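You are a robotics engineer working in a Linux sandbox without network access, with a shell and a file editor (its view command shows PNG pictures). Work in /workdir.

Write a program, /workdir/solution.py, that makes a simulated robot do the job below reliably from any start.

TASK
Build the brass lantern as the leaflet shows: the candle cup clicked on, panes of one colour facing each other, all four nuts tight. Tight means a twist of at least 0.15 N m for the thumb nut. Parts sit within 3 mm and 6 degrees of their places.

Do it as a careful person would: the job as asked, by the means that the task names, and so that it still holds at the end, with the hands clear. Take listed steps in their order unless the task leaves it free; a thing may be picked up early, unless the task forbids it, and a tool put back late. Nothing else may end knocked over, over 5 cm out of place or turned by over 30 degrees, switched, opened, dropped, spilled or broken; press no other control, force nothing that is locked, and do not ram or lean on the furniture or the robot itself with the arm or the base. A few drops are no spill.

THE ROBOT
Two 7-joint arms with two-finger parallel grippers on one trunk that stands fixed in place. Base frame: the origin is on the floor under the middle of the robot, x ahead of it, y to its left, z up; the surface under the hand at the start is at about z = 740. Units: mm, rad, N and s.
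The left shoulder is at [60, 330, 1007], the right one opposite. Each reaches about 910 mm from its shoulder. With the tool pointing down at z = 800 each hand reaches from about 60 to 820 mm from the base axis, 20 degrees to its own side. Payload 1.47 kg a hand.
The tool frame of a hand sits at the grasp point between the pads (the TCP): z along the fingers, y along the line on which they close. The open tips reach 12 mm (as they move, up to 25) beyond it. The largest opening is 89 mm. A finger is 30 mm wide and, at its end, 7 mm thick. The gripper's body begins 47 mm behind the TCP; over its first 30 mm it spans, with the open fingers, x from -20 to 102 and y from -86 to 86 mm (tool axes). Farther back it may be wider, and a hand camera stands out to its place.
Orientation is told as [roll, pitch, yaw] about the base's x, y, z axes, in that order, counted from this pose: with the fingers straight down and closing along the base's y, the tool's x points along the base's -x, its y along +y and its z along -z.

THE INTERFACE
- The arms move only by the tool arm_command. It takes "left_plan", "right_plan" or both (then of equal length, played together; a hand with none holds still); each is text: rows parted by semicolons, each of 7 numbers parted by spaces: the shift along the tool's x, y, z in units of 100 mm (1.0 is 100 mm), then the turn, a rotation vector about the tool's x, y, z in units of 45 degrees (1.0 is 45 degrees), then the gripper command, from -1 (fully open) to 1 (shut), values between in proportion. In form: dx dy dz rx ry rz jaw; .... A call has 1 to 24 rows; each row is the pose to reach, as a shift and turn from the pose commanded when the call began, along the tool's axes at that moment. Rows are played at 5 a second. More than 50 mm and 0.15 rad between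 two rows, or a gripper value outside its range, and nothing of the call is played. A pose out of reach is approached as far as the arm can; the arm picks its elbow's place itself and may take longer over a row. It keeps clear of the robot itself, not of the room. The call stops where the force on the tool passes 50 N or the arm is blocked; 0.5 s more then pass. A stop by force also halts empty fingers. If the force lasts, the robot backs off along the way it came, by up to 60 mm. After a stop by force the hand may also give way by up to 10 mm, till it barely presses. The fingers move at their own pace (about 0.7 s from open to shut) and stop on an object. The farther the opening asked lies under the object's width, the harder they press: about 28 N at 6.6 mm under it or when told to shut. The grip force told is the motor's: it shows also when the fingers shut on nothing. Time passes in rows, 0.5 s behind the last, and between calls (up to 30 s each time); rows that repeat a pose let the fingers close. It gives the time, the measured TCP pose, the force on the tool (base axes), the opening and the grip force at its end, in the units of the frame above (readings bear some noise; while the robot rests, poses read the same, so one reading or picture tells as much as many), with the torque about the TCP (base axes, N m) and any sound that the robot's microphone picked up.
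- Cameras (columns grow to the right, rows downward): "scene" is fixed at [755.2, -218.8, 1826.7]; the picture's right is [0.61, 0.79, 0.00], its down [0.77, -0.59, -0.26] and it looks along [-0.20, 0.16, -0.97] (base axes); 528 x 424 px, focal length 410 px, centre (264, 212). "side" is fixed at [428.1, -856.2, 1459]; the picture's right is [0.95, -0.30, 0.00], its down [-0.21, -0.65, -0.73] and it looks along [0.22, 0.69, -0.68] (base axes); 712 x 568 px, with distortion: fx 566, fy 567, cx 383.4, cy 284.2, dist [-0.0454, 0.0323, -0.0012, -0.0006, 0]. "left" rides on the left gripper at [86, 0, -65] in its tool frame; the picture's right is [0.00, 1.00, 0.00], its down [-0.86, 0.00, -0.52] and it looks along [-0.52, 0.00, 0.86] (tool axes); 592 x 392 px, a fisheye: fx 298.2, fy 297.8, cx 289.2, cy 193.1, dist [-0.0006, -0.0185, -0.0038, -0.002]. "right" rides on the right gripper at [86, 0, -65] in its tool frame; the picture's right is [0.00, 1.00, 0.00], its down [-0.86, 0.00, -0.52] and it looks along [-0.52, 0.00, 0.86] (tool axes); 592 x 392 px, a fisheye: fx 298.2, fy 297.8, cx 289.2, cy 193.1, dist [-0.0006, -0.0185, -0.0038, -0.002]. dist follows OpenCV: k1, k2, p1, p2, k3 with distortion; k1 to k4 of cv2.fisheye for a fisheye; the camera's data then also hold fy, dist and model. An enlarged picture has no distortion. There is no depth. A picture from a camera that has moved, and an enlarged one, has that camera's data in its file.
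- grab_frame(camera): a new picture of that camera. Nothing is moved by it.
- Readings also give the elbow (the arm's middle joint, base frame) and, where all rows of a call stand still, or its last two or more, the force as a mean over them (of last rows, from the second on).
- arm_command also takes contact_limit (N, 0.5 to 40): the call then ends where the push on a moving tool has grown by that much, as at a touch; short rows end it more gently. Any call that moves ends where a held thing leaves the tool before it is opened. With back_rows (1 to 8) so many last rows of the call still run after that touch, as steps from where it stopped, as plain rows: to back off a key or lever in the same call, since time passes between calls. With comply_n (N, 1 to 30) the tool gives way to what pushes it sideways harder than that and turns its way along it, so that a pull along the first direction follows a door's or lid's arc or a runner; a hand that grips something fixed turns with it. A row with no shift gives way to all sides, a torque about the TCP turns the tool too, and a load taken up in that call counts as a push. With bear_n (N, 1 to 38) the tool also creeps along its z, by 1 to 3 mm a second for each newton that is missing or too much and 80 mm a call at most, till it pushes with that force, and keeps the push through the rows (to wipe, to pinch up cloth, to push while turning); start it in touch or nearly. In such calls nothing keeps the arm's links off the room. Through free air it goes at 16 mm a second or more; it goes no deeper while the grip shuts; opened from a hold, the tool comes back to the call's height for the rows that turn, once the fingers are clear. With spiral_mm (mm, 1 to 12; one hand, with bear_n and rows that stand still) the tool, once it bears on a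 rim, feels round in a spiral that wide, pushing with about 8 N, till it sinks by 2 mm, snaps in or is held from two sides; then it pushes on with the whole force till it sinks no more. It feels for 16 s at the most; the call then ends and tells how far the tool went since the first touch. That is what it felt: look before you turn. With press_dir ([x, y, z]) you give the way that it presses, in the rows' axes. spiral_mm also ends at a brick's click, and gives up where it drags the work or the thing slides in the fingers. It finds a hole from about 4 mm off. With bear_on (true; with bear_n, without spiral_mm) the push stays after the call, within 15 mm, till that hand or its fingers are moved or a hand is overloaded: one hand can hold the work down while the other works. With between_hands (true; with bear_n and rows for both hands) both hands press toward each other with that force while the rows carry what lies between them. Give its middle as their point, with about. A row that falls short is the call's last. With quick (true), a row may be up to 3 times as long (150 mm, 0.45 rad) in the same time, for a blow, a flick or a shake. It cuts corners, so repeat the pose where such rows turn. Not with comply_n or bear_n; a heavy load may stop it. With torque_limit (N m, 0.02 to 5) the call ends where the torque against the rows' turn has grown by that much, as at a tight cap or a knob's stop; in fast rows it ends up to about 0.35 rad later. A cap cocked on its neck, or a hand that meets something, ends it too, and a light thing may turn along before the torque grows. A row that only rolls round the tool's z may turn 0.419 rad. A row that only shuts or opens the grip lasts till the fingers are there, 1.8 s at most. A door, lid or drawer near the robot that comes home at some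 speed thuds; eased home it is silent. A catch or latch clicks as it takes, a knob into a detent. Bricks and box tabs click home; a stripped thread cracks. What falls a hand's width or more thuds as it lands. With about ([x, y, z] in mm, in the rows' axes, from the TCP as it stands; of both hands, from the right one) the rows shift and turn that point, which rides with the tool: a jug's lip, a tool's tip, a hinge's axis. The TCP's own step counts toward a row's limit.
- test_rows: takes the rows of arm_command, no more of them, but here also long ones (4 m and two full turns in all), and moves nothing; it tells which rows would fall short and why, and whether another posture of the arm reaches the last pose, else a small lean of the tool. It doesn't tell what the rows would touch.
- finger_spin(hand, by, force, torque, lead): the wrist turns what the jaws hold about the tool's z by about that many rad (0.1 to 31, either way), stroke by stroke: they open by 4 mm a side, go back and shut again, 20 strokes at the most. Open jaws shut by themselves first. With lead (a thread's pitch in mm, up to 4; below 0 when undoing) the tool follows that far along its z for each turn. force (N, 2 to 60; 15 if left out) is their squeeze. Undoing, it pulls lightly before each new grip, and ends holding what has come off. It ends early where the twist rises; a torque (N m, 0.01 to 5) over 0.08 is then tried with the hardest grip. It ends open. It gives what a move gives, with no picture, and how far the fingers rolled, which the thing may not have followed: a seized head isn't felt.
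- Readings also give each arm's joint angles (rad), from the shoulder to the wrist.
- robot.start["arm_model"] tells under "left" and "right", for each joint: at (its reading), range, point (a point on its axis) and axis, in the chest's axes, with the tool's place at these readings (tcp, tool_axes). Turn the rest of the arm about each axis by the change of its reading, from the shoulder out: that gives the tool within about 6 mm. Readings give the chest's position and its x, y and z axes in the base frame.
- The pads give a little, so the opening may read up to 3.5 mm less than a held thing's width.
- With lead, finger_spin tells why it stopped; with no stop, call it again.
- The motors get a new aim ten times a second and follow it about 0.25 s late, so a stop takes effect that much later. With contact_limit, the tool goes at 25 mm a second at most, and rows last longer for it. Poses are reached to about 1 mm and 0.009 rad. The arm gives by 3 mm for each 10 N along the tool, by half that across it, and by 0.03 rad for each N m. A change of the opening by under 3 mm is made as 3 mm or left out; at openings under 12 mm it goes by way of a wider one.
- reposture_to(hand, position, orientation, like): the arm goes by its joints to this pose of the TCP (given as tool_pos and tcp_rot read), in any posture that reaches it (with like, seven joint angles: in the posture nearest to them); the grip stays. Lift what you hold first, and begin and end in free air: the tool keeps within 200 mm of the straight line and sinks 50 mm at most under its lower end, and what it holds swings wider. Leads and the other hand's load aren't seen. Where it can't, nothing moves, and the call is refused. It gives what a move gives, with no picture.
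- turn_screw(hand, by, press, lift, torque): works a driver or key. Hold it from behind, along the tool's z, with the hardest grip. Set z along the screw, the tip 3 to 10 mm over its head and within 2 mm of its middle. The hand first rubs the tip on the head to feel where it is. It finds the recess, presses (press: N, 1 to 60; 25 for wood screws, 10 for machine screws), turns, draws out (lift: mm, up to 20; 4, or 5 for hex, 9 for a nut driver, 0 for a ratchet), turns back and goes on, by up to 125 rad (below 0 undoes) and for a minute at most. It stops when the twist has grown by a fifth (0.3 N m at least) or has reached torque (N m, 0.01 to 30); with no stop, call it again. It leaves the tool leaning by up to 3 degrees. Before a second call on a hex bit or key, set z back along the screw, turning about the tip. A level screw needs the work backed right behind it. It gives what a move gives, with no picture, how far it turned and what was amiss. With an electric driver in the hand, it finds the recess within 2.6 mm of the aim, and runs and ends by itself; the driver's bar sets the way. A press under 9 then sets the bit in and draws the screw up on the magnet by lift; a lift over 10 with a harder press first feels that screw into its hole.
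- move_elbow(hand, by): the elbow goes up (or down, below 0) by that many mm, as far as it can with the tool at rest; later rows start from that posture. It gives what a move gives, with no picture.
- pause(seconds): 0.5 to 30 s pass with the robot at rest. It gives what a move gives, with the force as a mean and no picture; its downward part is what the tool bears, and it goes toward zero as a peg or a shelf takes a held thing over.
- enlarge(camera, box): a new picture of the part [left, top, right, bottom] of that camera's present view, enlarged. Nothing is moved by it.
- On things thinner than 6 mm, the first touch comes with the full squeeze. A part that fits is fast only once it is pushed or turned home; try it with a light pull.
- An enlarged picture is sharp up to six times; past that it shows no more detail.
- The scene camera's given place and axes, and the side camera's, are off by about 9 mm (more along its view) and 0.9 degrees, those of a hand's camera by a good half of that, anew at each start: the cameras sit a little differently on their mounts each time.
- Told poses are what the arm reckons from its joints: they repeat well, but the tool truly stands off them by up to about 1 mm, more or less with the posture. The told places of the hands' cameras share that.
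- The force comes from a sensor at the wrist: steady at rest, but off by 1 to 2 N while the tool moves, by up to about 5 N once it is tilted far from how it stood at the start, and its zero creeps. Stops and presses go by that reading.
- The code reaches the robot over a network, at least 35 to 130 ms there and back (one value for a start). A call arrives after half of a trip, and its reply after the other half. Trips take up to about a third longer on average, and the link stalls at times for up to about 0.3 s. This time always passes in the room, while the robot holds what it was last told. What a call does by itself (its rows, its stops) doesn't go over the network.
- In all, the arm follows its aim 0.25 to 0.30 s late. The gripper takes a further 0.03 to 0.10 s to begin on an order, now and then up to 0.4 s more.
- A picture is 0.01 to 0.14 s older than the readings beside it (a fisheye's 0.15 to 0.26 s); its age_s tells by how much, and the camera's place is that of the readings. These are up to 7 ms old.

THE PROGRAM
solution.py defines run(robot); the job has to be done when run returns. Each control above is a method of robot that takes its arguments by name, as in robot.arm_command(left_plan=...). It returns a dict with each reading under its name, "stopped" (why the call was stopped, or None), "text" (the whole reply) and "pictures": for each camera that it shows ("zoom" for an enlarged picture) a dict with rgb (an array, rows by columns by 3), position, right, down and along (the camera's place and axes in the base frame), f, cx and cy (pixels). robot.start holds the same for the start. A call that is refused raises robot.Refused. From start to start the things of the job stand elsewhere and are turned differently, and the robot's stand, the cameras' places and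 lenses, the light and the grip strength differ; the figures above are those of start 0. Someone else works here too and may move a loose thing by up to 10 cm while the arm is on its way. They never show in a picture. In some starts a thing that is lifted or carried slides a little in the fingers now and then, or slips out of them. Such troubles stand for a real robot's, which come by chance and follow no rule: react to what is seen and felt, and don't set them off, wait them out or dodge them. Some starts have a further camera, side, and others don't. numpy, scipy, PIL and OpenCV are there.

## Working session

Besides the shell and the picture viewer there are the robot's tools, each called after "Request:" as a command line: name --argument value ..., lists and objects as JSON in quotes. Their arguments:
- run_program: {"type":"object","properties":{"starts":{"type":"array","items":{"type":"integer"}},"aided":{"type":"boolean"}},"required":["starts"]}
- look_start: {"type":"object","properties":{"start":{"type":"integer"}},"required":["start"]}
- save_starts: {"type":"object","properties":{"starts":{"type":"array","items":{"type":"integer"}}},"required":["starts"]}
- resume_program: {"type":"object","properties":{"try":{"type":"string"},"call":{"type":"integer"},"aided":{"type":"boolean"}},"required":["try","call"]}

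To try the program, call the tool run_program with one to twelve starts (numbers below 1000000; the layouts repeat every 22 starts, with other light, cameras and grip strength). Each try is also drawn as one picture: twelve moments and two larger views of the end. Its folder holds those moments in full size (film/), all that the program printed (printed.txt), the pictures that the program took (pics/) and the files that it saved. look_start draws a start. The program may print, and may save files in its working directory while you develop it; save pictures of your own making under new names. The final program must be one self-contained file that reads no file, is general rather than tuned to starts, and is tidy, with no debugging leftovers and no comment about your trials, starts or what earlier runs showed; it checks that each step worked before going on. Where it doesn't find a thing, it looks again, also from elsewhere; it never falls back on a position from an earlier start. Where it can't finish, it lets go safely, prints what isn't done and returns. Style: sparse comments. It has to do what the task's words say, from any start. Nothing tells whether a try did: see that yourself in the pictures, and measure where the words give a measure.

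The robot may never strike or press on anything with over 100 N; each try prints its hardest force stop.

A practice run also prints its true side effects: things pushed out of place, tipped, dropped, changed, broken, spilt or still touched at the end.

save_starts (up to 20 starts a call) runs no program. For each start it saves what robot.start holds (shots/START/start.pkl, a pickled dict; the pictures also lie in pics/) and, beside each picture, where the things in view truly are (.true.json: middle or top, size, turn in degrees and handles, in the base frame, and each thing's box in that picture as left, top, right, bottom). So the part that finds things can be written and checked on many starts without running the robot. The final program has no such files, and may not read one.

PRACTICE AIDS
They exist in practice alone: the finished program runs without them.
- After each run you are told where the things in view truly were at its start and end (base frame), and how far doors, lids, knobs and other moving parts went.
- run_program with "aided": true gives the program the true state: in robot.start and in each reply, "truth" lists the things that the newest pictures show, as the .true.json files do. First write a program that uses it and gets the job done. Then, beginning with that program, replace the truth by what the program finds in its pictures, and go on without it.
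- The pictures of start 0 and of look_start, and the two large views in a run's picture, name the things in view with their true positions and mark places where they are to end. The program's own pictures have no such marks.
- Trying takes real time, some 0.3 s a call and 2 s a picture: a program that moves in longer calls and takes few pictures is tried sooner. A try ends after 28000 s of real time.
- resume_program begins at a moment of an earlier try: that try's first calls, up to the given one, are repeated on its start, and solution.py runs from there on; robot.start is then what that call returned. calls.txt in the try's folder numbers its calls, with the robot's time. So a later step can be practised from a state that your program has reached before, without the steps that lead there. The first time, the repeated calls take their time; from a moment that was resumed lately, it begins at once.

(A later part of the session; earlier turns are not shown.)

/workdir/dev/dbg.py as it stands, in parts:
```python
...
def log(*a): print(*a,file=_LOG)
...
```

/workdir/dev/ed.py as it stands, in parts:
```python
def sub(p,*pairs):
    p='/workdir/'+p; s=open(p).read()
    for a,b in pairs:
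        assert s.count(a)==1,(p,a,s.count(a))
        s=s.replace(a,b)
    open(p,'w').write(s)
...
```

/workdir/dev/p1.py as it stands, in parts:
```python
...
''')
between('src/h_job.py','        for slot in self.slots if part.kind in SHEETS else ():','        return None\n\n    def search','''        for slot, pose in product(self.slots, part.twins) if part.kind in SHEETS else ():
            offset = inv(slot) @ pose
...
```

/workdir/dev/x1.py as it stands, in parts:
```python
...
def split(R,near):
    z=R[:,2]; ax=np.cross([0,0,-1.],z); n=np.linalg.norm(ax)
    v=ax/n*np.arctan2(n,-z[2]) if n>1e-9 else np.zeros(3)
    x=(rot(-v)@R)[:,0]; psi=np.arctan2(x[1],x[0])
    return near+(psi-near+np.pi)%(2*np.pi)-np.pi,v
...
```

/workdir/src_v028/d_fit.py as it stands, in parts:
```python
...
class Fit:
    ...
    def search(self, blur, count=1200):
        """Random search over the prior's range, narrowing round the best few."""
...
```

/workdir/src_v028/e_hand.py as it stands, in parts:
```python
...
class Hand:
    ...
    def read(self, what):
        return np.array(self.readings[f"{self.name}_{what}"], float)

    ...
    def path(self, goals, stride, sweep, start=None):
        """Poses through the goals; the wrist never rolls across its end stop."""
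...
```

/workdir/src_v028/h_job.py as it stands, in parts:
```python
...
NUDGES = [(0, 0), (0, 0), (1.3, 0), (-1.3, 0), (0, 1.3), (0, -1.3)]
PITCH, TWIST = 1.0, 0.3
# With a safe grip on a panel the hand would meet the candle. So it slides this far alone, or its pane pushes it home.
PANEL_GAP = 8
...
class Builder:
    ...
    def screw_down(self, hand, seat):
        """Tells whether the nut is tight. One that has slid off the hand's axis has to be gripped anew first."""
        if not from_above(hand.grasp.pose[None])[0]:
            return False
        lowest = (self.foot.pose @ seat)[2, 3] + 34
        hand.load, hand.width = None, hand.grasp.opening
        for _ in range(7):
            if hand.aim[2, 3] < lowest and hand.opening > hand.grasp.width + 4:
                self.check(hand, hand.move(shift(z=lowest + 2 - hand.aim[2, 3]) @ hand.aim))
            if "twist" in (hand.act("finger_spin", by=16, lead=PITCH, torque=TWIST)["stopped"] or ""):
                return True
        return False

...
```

View /workdir/runs/028_start110/film.png

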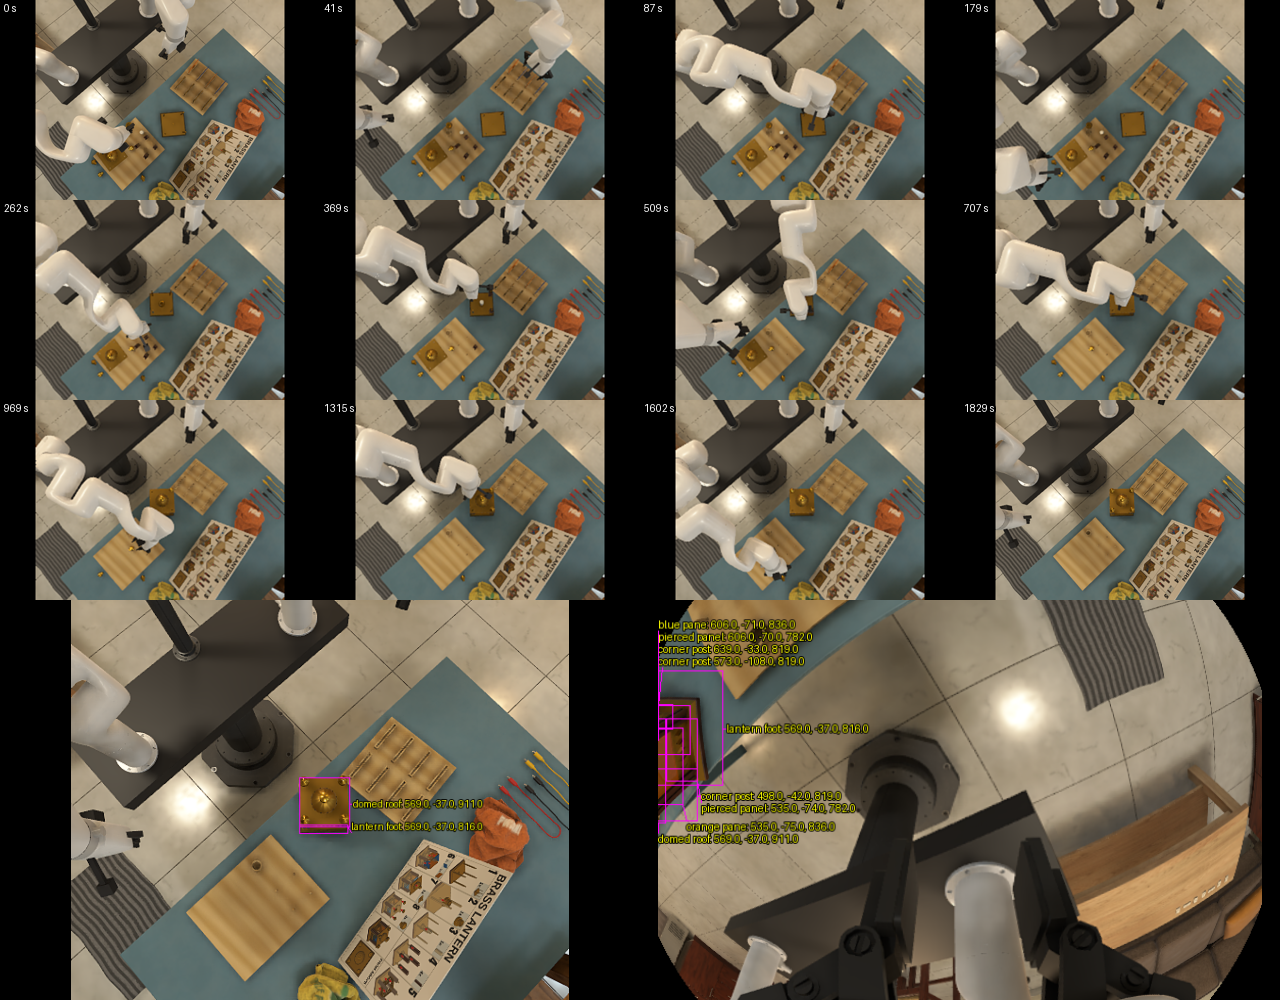

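```bash
cd /workdir; for f in runs/02[2-8]_*/log.txt; do python3 - $f <<'E'
import sys,re
L=open(sys.argv[1]).read().split('\n'); grp=[]
for l in L:
    if 'finge n' in l: grp.append(l)
    elif 'screw_down ->' in l and grp:
        rolled=[float(re.search(r'rolled: ([\d.]+)',g).group(1)) for g in grp]
        z=[float(re.search(r'-> \[(.*?)\]',g).group(1).split(',')[2]) for g in grp]
        st=[(re.search(r"stopped: (.*?)'",g) or [0,''])[1].replace('the twist at the wrist rose to the torque asked for','T').replace('it turns too hard, or the strokes slip, at about','H') for g in grp]
        odd=len(grp)>3 or any(s not in('','T') for s in st) or sum(rolled)<33 or sum(rolled)>46
        if odd: print(sys.argv[1].split('/')[1],grp[0].split()[0],rolled,z,st,l[-14:])
        grp=[]
E
done
```

```text
025_start74 #551 [16.005, 16.005, 7.103, 0.733] [916.3, 913.2, 911.6, 914.7] ['', '', 'H 0.29 N m', 'T'] -> True 364.2s
025_start75 #654 [16.005, 16.005, 9.407, 3.229] [915.8, 912.0, 910.4, 911.6] ['', '', '', 'T'] -> True 356.8s
025_start75 #718 [16.005, 16.005, 5.986, 0.017] [915.0, 912.5, 910.8, 913.1] ['', '', 'H 0.29 N m', 'T'] -> True 236.7s
025_start76 #540 [16.005, 16.005, 9.564, 4.573] [915.4, 911.9, 910.7, 911.1] ['', '', '', 'T'] -> True 541.8s
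025_start76 #587 [16.005, 16.005, 9.791, 3.665] [914.9, 911.7, 914.2, 914.6] ['', '', '', 'T'] -> True 420.3s
025_start76 #637 [16.005, 16.005, 9.913, 3.403] [917.0, 914.6, 913.5, 913.6] ['', '', '', 'T'] -> True 289.5s
025_start79 #439 [16.005, 16.005, 9.582, 7.418, 9.268, 1.03] [916.9, 915.6, 914.8, 913.8, 912.1, 915.6] ['', '', '', '', '', 'T'] -> True 614.1s
025_start79 #490 [16.005, 16.005, 10.455, 5.76] [916.6, 915.3, 913.5, 911.3] ['', '', '', 'T'] -> True 509.5s
026_start90 #414 [16.005, 16.005, 12.043, 4.206] [917.8, 916.0, 915.6, 915.3] ['', '', '', 'T'] -> True 364.3s
026_start91 #610 [16.005, 16.005, 7.679, 11.345] [915.3, 911.8, 911.5, 909.4] ['', '', 'H 0.29 N m', 'T'] -> True 281.5s
026_start92 #402 [16.005, 16.005, 6.248, 5.463] [917.8, 915.8, 915.3, 914.3] ['', '', 'H 0.28 N m', 'T'] -> True 333.1s
026_start92 #473 [16.005, 16.005, 8.971, 14.312, 4.8] [915.6, 912.7, 910.2, 913.3, 910.3] ['', '', 'H 0.28 N m', '', 'T'] -> True 362.1s
026_start92 #523 [16.005, 16.005, 11.135, 10.472, 15.708, 7.767, 6.388] [917.1, 915.0, 914.6, 913.9, 913.7, 910.3, 913.9] ['', '', '', '', '', '', 'T'] -> True 571.0s
026_start93 #499 [16.005, 16.005, 11.048, 5.306] [917.1, 916.1, 914.3, 913.6] ['', '', '', 'T'] -> True 276.6s
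027_start98 #760 [16.005, 16.005, 10.647, 13.98, 5.341] [917.0, 914.9, 914.6, 913.8, 912.9] ['', '', '', '', 'T'] -> True 407.3s
027_start98 #892 [16.005, 16.005, 12.985, 9.512, 3.543] [915.6, 912.2, 909.0, 913.6, 913.6] ['', '', '', '', 'T'] -> True 536.3s
027_start99 #486 [5.986] [909.2] ['T']  -> True 54.2s
028_start104 #463 [16.005, 15.708, 10.455, 12.008] [917.1, 914.7, 913.0, 909.8] ['', '', '', 'T'] -> True 449.1s
028_start104 #556 [16.005, 16.005, 9.582, 5.917] [914.2, 912.2, 911.3, 912.9] ['', '', '', 'T'] -> True 381.1s
028_start105 #467 [16.005, 16.005, 9.687, 16.005, 9.425, 9.634] [916.1, 913.3, 915.8, 915.0, 914.3, 912.1] ['', '', 'H 0.26 N m', '', '', 'T'] -> True 671.7s
028_start105 #541 [16.005, 15.882, 11.99, 11.868, 11.38, 7.261] [906.0, 912.3, 913.1, 909.8, 914.4, 914.0] ['', '', '', '', '', 'T'] -> True 602.2s
028_start106 #489 [16.005, 16.005, 9.564, 8.692] [917.3, 915.0, 913.3, 910.8] ['', '', '', 'T'] -> True 449.1s
028_start106 #573 [16.005, 16.005, 9.564, 3.194] [915.2, 912.4, 910.1, 911.9] ['', '', '', 'T'] -> True 460.9s
028_start107 #498 [16.005, 16.005, 5.917, 9.756, 10.821, 1.082] [915.3, 912.0, 913.6, 909.9, 910.9, 913.8] ['', '', 'H 0.29 N m', '', '', 'T'] -> True 574.1s
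028_start110 #482 [16.005, 16.005, 11.188, 12.915, 9.46] [915.8, 914.4, 910.7, 910.5, 910.2] ['', '', '', '', 'T'] -> True 529.2s
028_start111 #500 [16.005, 16.005, 11.118, 11.414, 3.124] [914.3, 911.6, 913.5, 910.6, 913.8] ['', '', '', '', 'T'] -> True 490.3s
```

```bash
cd /workdir; python3 - <<'E'
import glob,re,numpy as np
out=[]
for f in sorted(glob.glob('runs/0[12]*/log.txt')):
    L=open(f).read().split('\n'); grp=[]; ns=[]; gf=[]
    for l in L:
        m=re.search(r' ([lr]) arm_c n\d+.* op([\d.]+)/([\d.]+)',l)
        if m and m.group(1)=='r' and 20<float(m.group(2))<27 and float(m.group(3))>10: gf.append(float(m.group(3)))
        if 'finge n' in l: grp.append(l)
        elif 'screw_down ->' in l and grp:
            rolled=[float(re.search(r'rolled: ([\d.]+)',g).group(1)) for g in grp]
            ns.append('%s%d%s'%(grp[0].split()[2],sum(rolled),'H'*any('too hard' in g for g in grp))); grp=[]
    if len(ns)>=4 and gf: out.append((round(np.median(gf),1),f.split('/')[1],ns))
for o in sorted(out): print(*o)
E
```

```text
24.9 025_start76 ['r46', 'r45', 'r45', 'r40']
25.9 019_start36 ['r40', 'r38', 'r39', 'r37']
25.9 026_start89 ['r41', 'r40', 'r41', 'r39']
26.0 013_start3 ['r40', 'r39', 'r38', 'r38']
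27.0 025_start74 ['r38', 'r38', 'r38', 'r39H']
27.8 019_start39 ['r38', 'r63H', 'r38', 'r41']
27.8 026_start91 ['r39', 'r38', 'r51H', 'r38']
27.8 026_start93 ['r38', 'r40', 'r42', 'r48']
27.8 026_start95 ['r38', 'r38', 'r38', 'r37']
27.8 028_start111 ['r38', 'r57', 'r38', 'r39']
27.9 013_start0 ['r38', 'r66H', 'r41', 'r38']
27.9 019_start22 ['r38', 'r38', 'r38', 'r38']
27.9 019_start23 ['r41', 'r39', 'r37', 'r38']
27.9 019_start24 ['l38', 'r45', 'r38', 'r42']
27.9 019_start26 ['r45', 'r41H', 'r38', 'r39']
27.9 019_start35 ['r39', 'r38', 'r37', 'r43']
27.9 025_start75 ['r42', 'r44', 'r44', 'r38H']
27.9 026_start88 ['r38', 'r38', 'r38', 'r38']
27.9 026_start90 ['l48', 'r39', 'r38', 'r38']
27.9 026_start92 ['r43H', 'r41', 'r60H', 'r83']
27.9 027_start103 ['r37', 'r42', 'r38', 'r38']
27.9 027_start98 ['r61', 'r38', 'r38', 'r58']
27.9 028_start104 ['r54', 'r38', 'r47', 'r43']
27.9 028_start105 ['r42', 'r76H', 'r40', 'r74']
27.9 028_start107 ['r38', 'r38', 'r59H', 'r41']
27.9 028_start110 ['r38', 'r41', 'r65', 'r39']
28.0 025_start79 ['r59', 'r48', 'r38', 'r38']
28.0 027_start99 ['r38', 'r5', 'r39', 'r38', 'r38']
28.0 028_start106 ['r40', 'r50', 'r40', 'r44']
```

```bash
cd /workdir; cat > v/e.py <<'E'
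import sys; sys.path.insert(0,'dev')
from ed import *
sub('src/h_job.py',
('''PITCH, TWIST = 1.0, 0.3
''','''PITCH = 1.0
# A nut is tight at 0.15 N m. Twice that is asked for, and less only if the pads slip before they get there.
TWISTS = (0.3,) * 4 + (0.22,) * 3
'''),
('''        for _ in range(7):
            if hand.aim''','''        for twist in TWISTS:
            if hand.aim'''),
('torque=TWIST)','torque=twist)'),
)
E
python3 v/e.py; dev/build.sh e5; rm -rf src_v029; cp -r src src_v029
```

```text
2478 solution.py
```

Request:
run_program --starts '[118,119,120,121,122,123,124,125]'

```text
start 118: the program ran to its end; ended at 1978 s after 622 calls; force stops 0; side effects: none; picture: runs/029_start118/film.png
truly, at the start (base frame, mm): lantern foot middle [702.0, 4.0, 816.0], turned 145.0 degrees; short candle middle [604.0, -188.0, 779.0], turned -75.0 degrees; corner post middle [720.0, -243.0, 804.0], turned -90.0 degrees; pierced panel middle [555.0, 209.0, 767.0], turned -96.0 degrees; orange pane middle [565.0, 329.0, 785.0], turned -96.0 degrees; corner post middle [720.0, -177.0, 804.0], turned -90.0 degrees; pierced panel middle [621.0, 203.0, 767.0], turned -96.0 degrees; blue pane middle [634.0, 322.0, 785.0], turned -96.0 degrees; corner post middle [650.0, -177.0, 804.0], turned -90.0 degrees; pierced panel middle [687.0, 196.0, 767.0], turned -96.0 degrees; orange pane middle [697.0, 316.0, 785.0], turned -96.0 degrees; corner post middle [650.0, -243.0, 804.0], turned -90.0 degrees; pierced panel middle [753.0, 190.0, 767.0], turned -96.0 degrees; blue pane middle [762.0, 310.0, 785.0], turned -96.0 degrees; domed roof middle [669.0, -390.0, 786.0], turned -176.0 degrees; candle cup middle [553.0, -204.0, 762.0], turned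 -92.0 degrees
truly, at the end (base frame, mm): lantern foot middle [567.0, 2.0, 816.0], turned 144.0 degrees; short candle middle [567.0, 2.0, 806.0], turned -37.0 degrees; corner post middle [497.0, -8.0, 819.0], turned -37.0 degrees; pierced panel middle [527.0, 32.0, 782.0], turned 53.0 degrees; orange pane middle [538.0, -38.0, 836.0], turned 144.0 degrees; corner post middle [578.0, -68.0, 819.0], turned -39.0 degrees; pierced panel middle [537.0, -37.0, 782.0], turned -37.0 degrees; blue pane middle [527.0, 32.0, 836.0], turned -127.0 degrees; corner post middle [637.0, 12.0, 819.0], turned -36.0 degrees; pierced panel middle [607.0, -28.0, 782.0], turned 54.0 degrees; orange pane middle [597.0, 42.0, 836.0], turned 143.0 degrees; corner post middle [557.0, 72.0, 819.0], turned -36.0 degrees; pierced panel middle [597.0, 43.0, 782.0], turned 143.0 degrees; blue pane middle [608.0, -28.0, 836.0], turned -126.0 degrees; domed roof middle [568.0, 3.0, 911.0], turned -127.0 degrees; candle cup middle [567.0, 2.0, 778.0], turned -97.0 degrees
mishap 75 223s the nut slipped out of the fingers
mishap 133 355s the cup didn't go in
mishap 359 751s the pane slipped out of the fingers
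mishap 530 1449s the nut didn't go in
mishap 538 1458s the nut didn't go in
mishap 546 1467s the nut didn't go in
mishap 603 1795s the nut didn't go in
The lantern is built.

start 119: the program ran to its end; ended at 1881 s after 543 calls; force stops 0; side effects: none; picture: runs/029_start119/film.png
truly, at the start (base frame, mm): lantern foot middle [736.0, -9.0, 816.0], turned 173.0 degrees; short candle middle [603.0, -170.0, 779.0], turned -79.0 degrees; corner post middle [720.0, -243.0, 804.0], turned -90.0 degrees; pierced panel middle [549.0, 172.0, 767.0], turned -87.0 degrees; orange pane middle [541.0, 292.0, 785.0], turned -87.0 degrees; corner post middle [720.0, -177.0, 804.0], turned -90.0 degrees; pierced panel middle [615.0, 176.0, 767.0], turned -87.0 degrees; blue pane middle [610.0, 296.0, 785.0], turned -87.0 degrees; corner post middle [650.0, -177.0, 804.0], turned -90.0 degrees; pierced panel middle [681.0, 179.0, 767.0], turned -87.0 degrees; orange pane middle [672.0, 299.0, 785.0], turned -87.0 degrees; corner post middle [650.0, -243.0, 804.0], turned -90.0 degrees; pierced panel middle [747.0, 183.0, 767.0], turned -87.0 degrees; blue pane middle [738.0, 303.0, 785.0], turned -87.0 degrees; domed roof middle [707.0, -417.0, 786.0], turned -150.0 degrees; candle cup middle [523.0, -244.0, 762.0], turned 119.0 degrees
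truly, at the end (base frame, mm): lantern foot middle [573.0, -17.0, 816.0], turned 144.0 degrees; short candle middle [573.0, -17.0, 806.0], turned -56.0 degrees; corner post middle [503.0, -27.0, 819.0], turned -38.0 degrees; pierced panel middle [533.0, 13.0, 782.0], turned -126.0 degrees; orange pane middle [543.0, -57.0, 836.0], turned -36.0 degrees; corner post middle [584.0, -87.0, 819.0], turned -37.0 degrees; pierced panel middle [543.0, -57.0, 782.0], turned -36.0 degrees; blue pane middle [533.0, 13.0, 836.0], turned 54.0 degrees; corner post middle [643.0, -6.0, 819.0], turned -36.0 degrees; pierced panel middle [614.0, -46.0, 782.0], turned -126.0 degrees; orange pane middle [603.0, 24.0, 836.0], turned -36.0 degrees; corner post middle [562.0, 53.0, 819.0], turned -36.0 degrees; pierced panel middle [602.0, 24.0, 782.0], turned -36.0 degrees; blue pane middle [613.0, -46.0, 836.0], turned 54.0 degrees; domed roof middle [574.0, -17.0, 911.0], turned -126.0 degrees; candle cup middle [573.0, -17.0, 778.0], turned 143.0 degrees
mishap 516 1690s the nut didn't go in
mishap 524 1699s the nut didn't go in
The lantern is built.

start 120: the program ran to its end; ended at 1865 s after 547 calls; force stops 0; side effects: none; picture: runs/029_start120/film.png
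truly, at the start (base frame, mm): lantern foot middle [712.0, -20.0, 816.0], turned -74.0 degrees; short candle middle [609.0, -155.0, 779.0], turned -70.0 degrees; corner post middle [720.0, -243.0, 804.0], turned -90.0 degrees; pierced panel middle [542.0, 196.0, 767.0], turned -86.0 degrees; orange pane middle [531.0, 315.0, 785.0], turned -86.0 degrees; corner post middle [720.0, -177.0, 804.0], turned -90.0 degrees; pierced panel middle [608.0, 201.0, 767.0], turned -86.0 degrees; blue pane middle [600.0, 320.0, 785.0], turned -86.0 degrees; corner post middle [650.0, -177.0, 804.0], turned -90.0 degrees; pierced panel middle [674.0, 206.0, 767.0], turned -86.0 degrees; orange pane middle [663.0, 325.0, 785.0], turned -86.0 degrees; corner post middle [650.0, -243.0, 804.0], turned -90.0 degrees; pierced panel middle [739.0, 211.0, 767.0], turned -86.0 degrees; blue pane middle [728.0, 331.0, 785.0], turned -86.0 degrees; domed roof middle [645.0, -376.0, 786.0], turned -98.0 degrees; candle cup middle [560.0, -180.0, 762.0], turned -90.0 degrees
truly, at the end (base frame, mm): lantern foot middle [567.0, -9.0, 816.0], turned -70.0 degrees; short candle middle [566.0, -9.0, 806.0], turned -34.0 degrees; corner post middle [502.0, 21.0, 819.0], turned -70.0 degrees; pierced panel middle [550.0, 39.0, 782.0], turned -160.0 degrees; orange pane middle [520.0, -27.0, 836.0], turned -70.0 degrees; corner post middle [537.0, -73.0, 819.0], turned -70.0 degrees; pierced panel middle [519.0, -26.0, 782.0], turned -70.0 degrees; blue pane middle [550.0, 38.0, 836.0], turned 20.0 degrees; corner post middle [631.0, -39.0, 819.0], turned -70.0 degrees; pierced panel middle [584.0, -56.0, 782.0], turned 20.0 degrees; orange pane middle [613.0, 8.0, 836.0], turned -70.0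 degrees; corner post middle [596.0, 55.0, 819.0], turned -70.0 degrees; pierced panel middle [613.0, 8.0, 782.0], turned -70.0 degrees; blue pane middle [584.0, -56.0, 836.0], turned 20.0 degrees; domed roof middle [567.0, -8.0, 911.0], turned -70.0 degrees; candle cup middle [567.0, -9.0, 778.0], turned -55.0 degrees
mishap 81 236s the fingers missed the cup
The lantern is built.

start 121: the program ran to its end; ended at 2159 s after 640 calls; force stops 0; side effects: none; picture: runs/029_start121/film.png
truly, at the start (base frame, mm): lantern foot middle [710.0, -8.0, 816.0], turned 117.0 degrees; short candle middle [616.0, -246.0, 779.0], turned 140.0 degrees; corner post middle [724.0, -236.0, 804.0], turned -88.0 degrees; pierced panel middle [551.0, 192.0, 767.0], turned -92.0 degrees; orange pane middle [554.0, 312.0, 785.0], turned -92.0 degrees; corner post middle [721.0, -170.0, 804.0], turned -88.0 degrees; pierced panel middle [617.0, 190.0, 767.0], turned -92.0 degrees; blue pane middle [623.0, 309.0, 785.0], turned -92.0 degrees; corner post middle [651.0, -173.0, 804.0], turned -88.0 degrees; pierced panel middle [683.0, 187.0, 767.0], turned -92.0 degrees; orange pane middle [686.0, 307.0, 785.0], turned -92.0 degrees; corner post middle [654.0, -239.0, 804.0], turned -88.0 degrees; pierced panel middle [748.0, 184.0, 767.0], turned -92.0 degrees; blue pane middle [752.0, 304.0, 785.0], turned -92.0 degrees; domed roof middle [687.0, -435.0, 786.0], turned 0.0 degrees; candle cup middle [547.0, -199.0, 762.0], turned -79.0 degrees
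truly, at the end (base frame, mm): lantern foot middle [566.0, -8.0, 816.0], turned 119.0 degrees; short candle middle [565.0, -8.0, 806.0], turned 139.0 degrees; corner post middle [497.0, 11.0, 819.0], turned -62.0 degrees; pierced panel middle [541.0, 36.0, 782.0], turned -151.0 degrees; orange pane middle [521.0, -33.0, 836.0], turned 119.0 degrees; corner post middle [546.0, -76.0, 819.0], turned -61.0 degrees; pierced panel middle [522.0, -33.0, 782.0], turned -61.0 degrees; blue pane middle [541.0, 35.0, 836.0], turned -151.0 degrees; corner post middle [633.0, -27.0, 819.0], turned -61.0 degrees; pierced panel middle [589.0, -52.0, 782.0], turned 29.0 degrees; orange pane middle [608.0, 16.0, 836.0], turned 119.0 degrees; corner post middle [585.0, 60.0, 819.0], turned -63.0 degrees; pierced panel middle [609.0, 16.0, 782.0], turned 119.0 degrees; blue pane middle [590.0, -52.0, 836.0], turned -151.0 degrees; domed roof middle [566.0, -8.0, 911.0], turned 29.0 degrees; candle cup middle [566.0, -8.0, 778.0], turned -76.0 degrees
mishap 83 236s the fingers missed the cup
mishap 114 313s the cup didn't go in
mishap 458 1164s the nut slipped out of the fingers
mishap 545 1511s the nut slipped out of the fingers
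The lantern is built.

start 122: the program ran to its end; ended at 2025 s after 583 calls; force stops 0; side effects: none; picture: runs/029_start122/film.png
truly, at the start (base frame, mm): lantern foot middle [687.0, 7.0, 816.0], turned -5.0 degrees; short candle middle [614.0, -188.0, 779.0], turned -130.0 degrees; corner post middle [720.0, -243.0, 804.0], turned -90.0 degrees; pierced panel middle [540.0, 213.0, 767.0], turned -99.0 degrees; orange pane middle [557.0, 331.0, 785.0], turned -99.0 degrees; corner post middle [720.0, -177.0, 804.0], turned -90.0 degrees; pierced panel middle [605.0, 202.0, 767.0], turned -99.0 degrees; blue pane middle [626.0, 320.0, 785.0], turned -99.0 degrees; corner post middle [650.0, -177.0, 804.0], turned -90.0 degrees; pierced panel middle [670.0, 192.0, 767.0], turned -99.0 degrees; orange pane middle [687.0, 310.0, 785.0], turned -99.0 degrees; corner post middle [650.0, -243.0, 804.0], turned -90.0 degrees; pierced panel middle [735.0, 181.0, 767.0], turned -99.0 degrees; blue pane middle [753.0, 300.0, 785.0], turned -99.0 degrees; domed roof middle [685.0, -385.0, 786.0], turned -90.0 degrees; candle cup middle [517.0, -147.0, 760.0], turned -166.0 degrees
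truly, at the end (base frame, mm): lantern foot middle [569.0, -4.0, 816.0], turned -22.0 degrees; short candle middle [569.0, -4.0, 806.0], turned -63.0 degrees; corner post middle [504.0, -32.0, 819.0], turned -24.0 degrees; pierced panel middle [523.0, 14.0, 782.0], turned -112.0 degrees; orange pane middle [550.0, -50.0, 836.0], turned 158.0 degrees; corner post middle [596.0, -70.0, 819.0], turned -26.0 degrees; pierced panel middle [550.0, -50.0, 782.0], turned -22.0 degrees; blue pane middle [523.0, 15.0, 836.0], turned 68.0 degrees; corner post middle [634.0, 23.0, 819.0], turned -21.0 degrees; pierced panel middle [616.0, -23.0, 782.0], turned -112.0 degrees; orange pane middle [588.0, 42.0, 836.0], turned 158.0 degrees; corner post middle [542.0, 61.0, 819.0], turned -21.0 degrees; pierced panel middle [588.0, 42.0, 782.0], turned 158.0 degrees; blue pane middle [616.0, -24.0, 836.0], turned 68.0 degrees; domed roof middle [569.0, -4.0, 911.0], turned -22.0 degrees; candle cup middle [569.0, -4.0, 778.0], turned 137.0 degrees
mishap 472 1442s the nut is not where it was
The lantern is built.

start 123: the program ran to its end; ended at 1967 s after 688 calls; force stops 0; side effects: none; picture: runs/029_start123/film.png
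truly, at the start (base frame, mm): lantern foot middle [742.0, 8.0, 816.0], turned -174.0 degrees; short candle middle [572.0, -240.0, 779.0], turned -91.0 degrees; corner post middle [732.0, -249.0, 804.0], turned -91.0 degrees; pierced panel middle [550.0, 202.0, 767.0], turned -92.0 degrees; orange pane middle [552.0, 322.0, 785.0], turned -92.0 degrees; corner post middle [734.0, -183.0, 804.0], turned -91.0 degrees; pierced panel middle [616.0, 200.0, 767.0], turned -92.0 degrees; blue pane middle [622.0, 320.0, 785.0], turned -92.0 degrees; corner post middle [664.0, -181.0, 804.0], turned -91.0 degrees; pierced panel middle [682.0, 198.0, 767.0], turned -92.0 degrees; orange pane middle [684.0, 318.0, 785.0], turned -92.0 degrees; corner post middle [662.0, -247.0, 804.0], turned -91.0 degrees; pierced panel middle [748.0, 196.0, 767.0], turned -92.0 degrees; blue pane middle [750.0, 316.0, 785.0], turned -92.0 degrees; domed roof middle [694.0, -390.0, 786.0], turned -91.0 degrees; candle cup middle [565.0, -161.0, 762.0], turned 141.0 degrees
truly, at the end (base frame, mm): lantern foot middle [568.0, 2.0, 816.0], turned -141.0 degrees; short candle middle [572.0, -240.0, 779.0], turned -91.0 degrees; corner post middle [732.0, -249.0, 804.0], turned -91.0 degrees; pierced panel middle [550.0, 202.0, 767.0], turned -92.0 degrees; orange pane middle [552.0, 322.0, 785.0], turned -92.0 degrees; corner post middle [734.0, -183.0, 804.0], turned -91.0 degrees; pierced panel middle [616.0, 200.0, 767.0], turned -92.0 degrees; blue pane middle [622.0, 320.0, 785.0], turned -92.0 degrees; corner post middle [664.0, -181.0, 804.0], turned -91.0 degrees; pierced panel middle [682.0, 198.0, 767.0], turned -92.0 degrees; orange pane middle [684.0, 318.0, 785.0], turned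 -92.0 degrees; corner post middle [662.0, -247.0, 804.0], turned -91.0 degrees; pierced panel middle [748.0, 196.0, 767.0], turned -92.0 degrees; blue pane middle [750.0, 316.0, 785.0], turned -92.0 degrees; domed roof middle [694.0, -390.0, 786.0], turned -91.0 degrees; candle cup middle [617.0, -73.0, 757.0], turned 141.0 degrees
mishap 93 248s the cup slipped out of the fingers
mishap 459 1299s no cup is to be found
mishap 609 1740s no cup is to be found
mishap 686 1960s no cup is to be found
mishap 686 1960s no cup is to be found
mishap 686 1960s no cup is to be found
mishap 686 1960s no cup is to be found
mishap 686 1960s no cup is to be found
mishap 686 1960s no cup is to be found
mishap 686 1960s no cup is to be found
mishap 686 1960s no cup is to be found
mishap 686 1960s no cup is to be found
mishap 686 1960s no cup is to be found
mishap 686 1960s no cup is to be found
mishap 686 1960s no cup is to be found
mishap 686 1960s no cup is to be found
mishap 686 1960s no cup is to be found
mishap 686 1960s no cup is to be found
mishap 686 1960s no cup is to be found
Gave up: no cup is to be found.
Not fitted: cup, candle, post, post, post, post, panel, panel, panel, panel, pane, pane, pane, pane, roof, nut, nut, nut, nut.

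start 124: the program ran to its end; ended at 1964 s after 564 calls; force stops 0; side effects: none; picture: runs/029_start124/film.png
truly, at the start (base frame, mm): lantern foot middle [671.0, -1.0, 816.0], turned -2.0 degrees; short candle middle [566.0, -243.0, 779.0], turned -87.0 degrees; corner post middle [727.0, -240.0, 804.0], turned -87.0 degrees; pierced panel middle [550.0, 193.0, 767.0], turned -94.0 degrees; orange pane middle [558.0, 313.0, 785.0], turned -94.0 degrees; corner post middle [723.0, -174.0, 804.0], turned -87.0 degrees; pierced panel middle [616.0, 188.0, 767.0], turned -94.0 degrees; blue pane middle [627.0, 307.0, 785.0], turned -94.0 degrees; corner post middle [653.0, -177.0, 804.0], turned -87.0 degrees; pierced panel middle [682.0, 183.0, 767.0], turned -94.0 degrees; orange pane middle [690.0, 303.0, 785.0], turned -94.0 degrees; corner post middle [657.0, -243.0, 804.0], turned -87.0 degrees; pierced panel middle [748.0, 178.0, 767.0], turned -94.0 degrees; blue pane middle [756.0, 297.0, 785.0], turned -94.0 degrees; domed roof middle [718.0, -493.0, 784.0], turned 80.0 degrees; candle cup middle [526.0, -192.0, 762.0], turned -40.0 degrees
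truly, at the end (base frame, mm): lantern foot middle [567.0, -5.0, 816.0], turned -36.0 degrees; short candle middle [567.0, -5.0, 806.0], turned -63.0 degrees; corner post middle [556.0, 65.0, 819.0], turned -36.0 degrees; pierced panel middle [596.0, 37.0, 782.0], turned -35.0 degrees; orange pane middle [527.0, 25.0, 836.0], turned -125.0 degrees; corner post middle [498.0, -16.0, 819.0], turned -36.0 degrees; pierced panel middle [526.0, 24.0, 782.0], turned 55.0 degrees; blue pane middle [597.0, 37.0, 836.0], turned 144.0 degrees; corner post middle [579.0, -74.0, 819.0], turned -38.0 degrees; pierced panel middle [539.0, -45.0, 782.0], turned -36.0 degrees; orange pane middle [608.0, -34.0, 836.0], turned -126.0 degrees; corner post middle [637.0, 7.0, 819.0], turned -35.0 degrees; pierced panel middle [608.0, -33.0, 782.0], turned -125.0 degrees; blue pane middle [538.0, -45.0, 836.0], turned 144.0 degrees; domed roof middle [568.0, -5.0, 911.0], turned 144.0 degrees; candle cup middle [567.0, -5.0, 778.0], turned -14.0 degrees
mishap 418 1017s the nut is not where it was
The lantern is built.

start 125: the program ran to its end; ended at 1951 s after 567 calls; force stops 0; side effects: none; picture: runs/029_start125/film.png
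truly, at the start (base frame, mm): lantern foot middle [713.0, 2.0, 816.0], turned 9.0 degrees; short candle middle [585.0, -178.0, 779.0], turned 63.0 degrees; corner post middle [720.0, -243.0, 804.0], turned -90.0 degrees; pierced panel middle [550.0, 192.0, 767.0], turned -85.0 degrees; orange pane middle [538.0, 311.0, 785.0], turned -85.0 degrees; corner post middle [720.0, -177.0, 804.0], turned -90.0 degrees; pierced panel middle [616.0, 197.0, 767.0], turned -85.0 degrees; blue pane middle [607.0, 317.0, 785.0], turned -85.0 degrees; corner post middle [650.0, -177.0, 804.0], turned -90.0 degrees; pierced panel middle [682.0, 203.0, 767.0], turned -85.0 degrees; orange pane middle [670.0, 322.0, 785.0], turned -85.0 degrees; corner post middle [650.0, -243.0, 804.0], turned -90.0 degrees; pierced panel middle [747.0, 208.0, 767.0], turned -85.0 degrees; blue pane middle [736.0, 328.0, 785.0], turned -85.0 degrees; domed roof middle [685.0, -385.0, 786.0], turned -90.0 degrees; candle cup middle [529.0, -140.0, 760.0], turned 21.0 degrees
truly, at the end (base frame, mm): lantern foot middle [584.0, 8.0, 816.0], turned 34.0 degrees; short candle middle [584.0, 8.0, 806.0], turned 113.0 degrees; corner post middle [515.0, 22.0, 819.0], turned -57.0 degrees; pierced panel middle [557.0, 49.0, 782.0], turned -147.0 degrees; orange pane middle [543.0, -20.0, 836.0], turned -57.0 degrees; corner post middle [570.0, -61.0, 819.0], turned -57.0 degrees; pierced panel middle [543.0, -20.0, 782.0], turned -57.0 degrees; blue pane middle [557.0, 49.0, 836.0], turned 34.0 degrees; corner post middle [654.0, -6.0, 819.0], turned -56.0 degrees; pierced panel middle [613.0, -33.0, 782.0], turned 33.0 degrees; orange pane middle [626.0, 36.0, 836.0], turned -56.0 degrees;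 corner post middle [598.0, 77.0, 819.0], turned -53.0 degrees; pierced panel middle [627.0, 36.0, 782.0], turned -56.0 degrees; blue pane middle [611.0, -34.0, 836.0], turned 34.0 degrees; domed roof middle [585.0, 9.0, 911.0], turned -56.0 degrees; candle cup middle [584.0, 8.0, 778.0], turned -18.0 degrees
mishap 115 315s the candle had to be pushed free
The lantern is built.
```

```bash
cd /workdir; grep -n "MISHAP" runs/029_start123/log.txt | head -3; awk '/MISHAP 93/{f=1} f{print; n++} n>75{exit}' runs/029_start123/log.txt | grep -v "^    P\|  #" | cut -c1-330; grep -c inspect runs/029_start123/log.txt; grep "inspect \[6[012].\.0, -[5-9]" runs/029_start123/log.txt | cut -c1-400; ls runs/029_start123/*.jpg | head -30 | xargs -n1 basename | tr '\n' ' '
```

```text
111:MISHAP 93 try 1 the cup slipped out of the fingers
490:MISHAP 459 try 2 no cup is to be found
644:MISHAP 609 try 3 no cup is to be found
MISHAP 93 try 1 the cup slipped out of the fingers
=== saved m93 call 93 time 248.5 real 242 cpu 38 rss 388
=== saved reg105 call 105 time 275.0 real 261 cpu 38 rss 388
  lantern [567.5, 2.7, 741.2] R[-0.1, -0.1, 38.5] score 0.62 step [-0.1, -0.1, 1.7] [-0.1, -0.11, 0.07] 
  inspect [618.0, -71.0, 759.0] [('cup', '', 0.65, 0.29, 't91'), ('cup', 'p', 0.5, 0.15, 't172'), ('cup', 'p', 0.49, 0.15, 't171'), ('cup', 'p', 0.48, 0.14, 't171'), ('cup', 'p', 0.47, 0.14, 't174'), ('cup', 'p', 0.47, 0.12, 't176'), ('cup', 'p', 0.47, 0.13, 't177'), ('cup', 'p', 0.46, 0.12, 't169'), ('cup', 'p', 0.46, 0.15, 't1
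  inspect [895.0, -338.0, 760.0] [('cup', '', 0.44, -0.03, 't90')] 
  inspect [886.0, -292.0, 760.0] [('cup', '', 0.42, 0.12, 't91')] 
  inspect [875.0, -174.0, 784.0] [('cup', 'p', 0.41, -0.06, 't149'), ('cup', 'p', 0.41, -0.06, 't149'), ('cup', 'p', 0.39, -0.03, 't152')] 
  inspect [896.0, -369.0, 760.0] [('cup', '', 0.36, -0.09, 't90')] 
  inspect [882.0, -192.0, 759.0] [('cup', '', 0.32, 0.07, 't90')] 
  register post 106.7s
    missing [('cup', 'brass', 1)]
58
  inspect [618.0, -71.0, 759.0] [('cup', '', 0.65, 0.29, 't91'), ('cup', 'p', 0.5, 0.15, 't172'), ('cup', 'p', 0.49, 0.15, 't171'), ('cup', 'p', 0.48, 0.14, 't171'), ('cup', 'p', 0.47, 0.14, 't174'), ('cup', 'p', 0.47, 0.12, 't176'), ('cup', 'p', 0.47, 0.13, 't177'), ('cup', 'p', 0.46, 0.12, 't169'), ('cup', 'p', 0.46, 0.15, 't178'), ('cup', 'p', 0.44, 0.12, 't175')] 
  inspect [619.0, -72.0, 760.0] [('cup', '', 0.64, 0.28, 't91'), ('cup', 'p', 0.4, 0.1, 't175')] 
  inspect [617.0, -71.0, 759.0] [('cup', '', 0.65, 0.29, 't90'), ('cup', 'p', 0.48, 0.01, 't91')] 
  inspect [618.0, -72.0, 760.0] [('cup', '', 0.58, 0.29, 't91'), ('cup', 'p', 0.44, 0.1, 't165')] 
  inspect [617.0, -65.0, 753.0] [('nut', '', 0.67, 0.18, 't90'), ('cup', '', 0.64, 0.28, 't90'), ('cup', 'p', 0.49, 0.11, 't90')] 
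  inspect [617.0, -65.0, 753.0] [('nut', '', 0.63, 0.19, 't89'), ('cup', '', 0.56, 0.3, 't92'), ('cup', 'p', 0.39, 0.11, 't175')] 
  inspect [617.0, -71.0, 759.0] [('cup', '', 0.64, 0.26, 't90'), ('cup', 'p', 0.48, 0.08, 't89')] 
  inspect [619.0, -72.0, 760.0] [('cup', '', 0.58, 0.29, 't91'), ('cup', 'p', 0.42, 0.11, 't172')] 
d037_inspect.jpg d044_inspect.jpg d051_inspect.jpg d058_inspect.jpg d065_inspect.jpg d087_cup.jpg d112_inspect.jpg d119_inspect.jpg d126_inspect.jpg d133_inspect.jpg d140_inspect.jpg d147_inspect.jpg d184_inspect.jpg d191_inspect.jpg d198_inspect.jpg d207_inspect.jpg d214_inspect.jpg d223_inspect.jpg d258_inspect.jpg d265_inspect.jpg d272_inspect.jpg d279_inspect.jpg d286_inspect.jpg d293_inspect.jpg d300_inspect.jpg d307_inspect.jpg d342_inspect.jpg d349_inspect.jpg d356_inspect.jpg d365_inspect.jpg 
```

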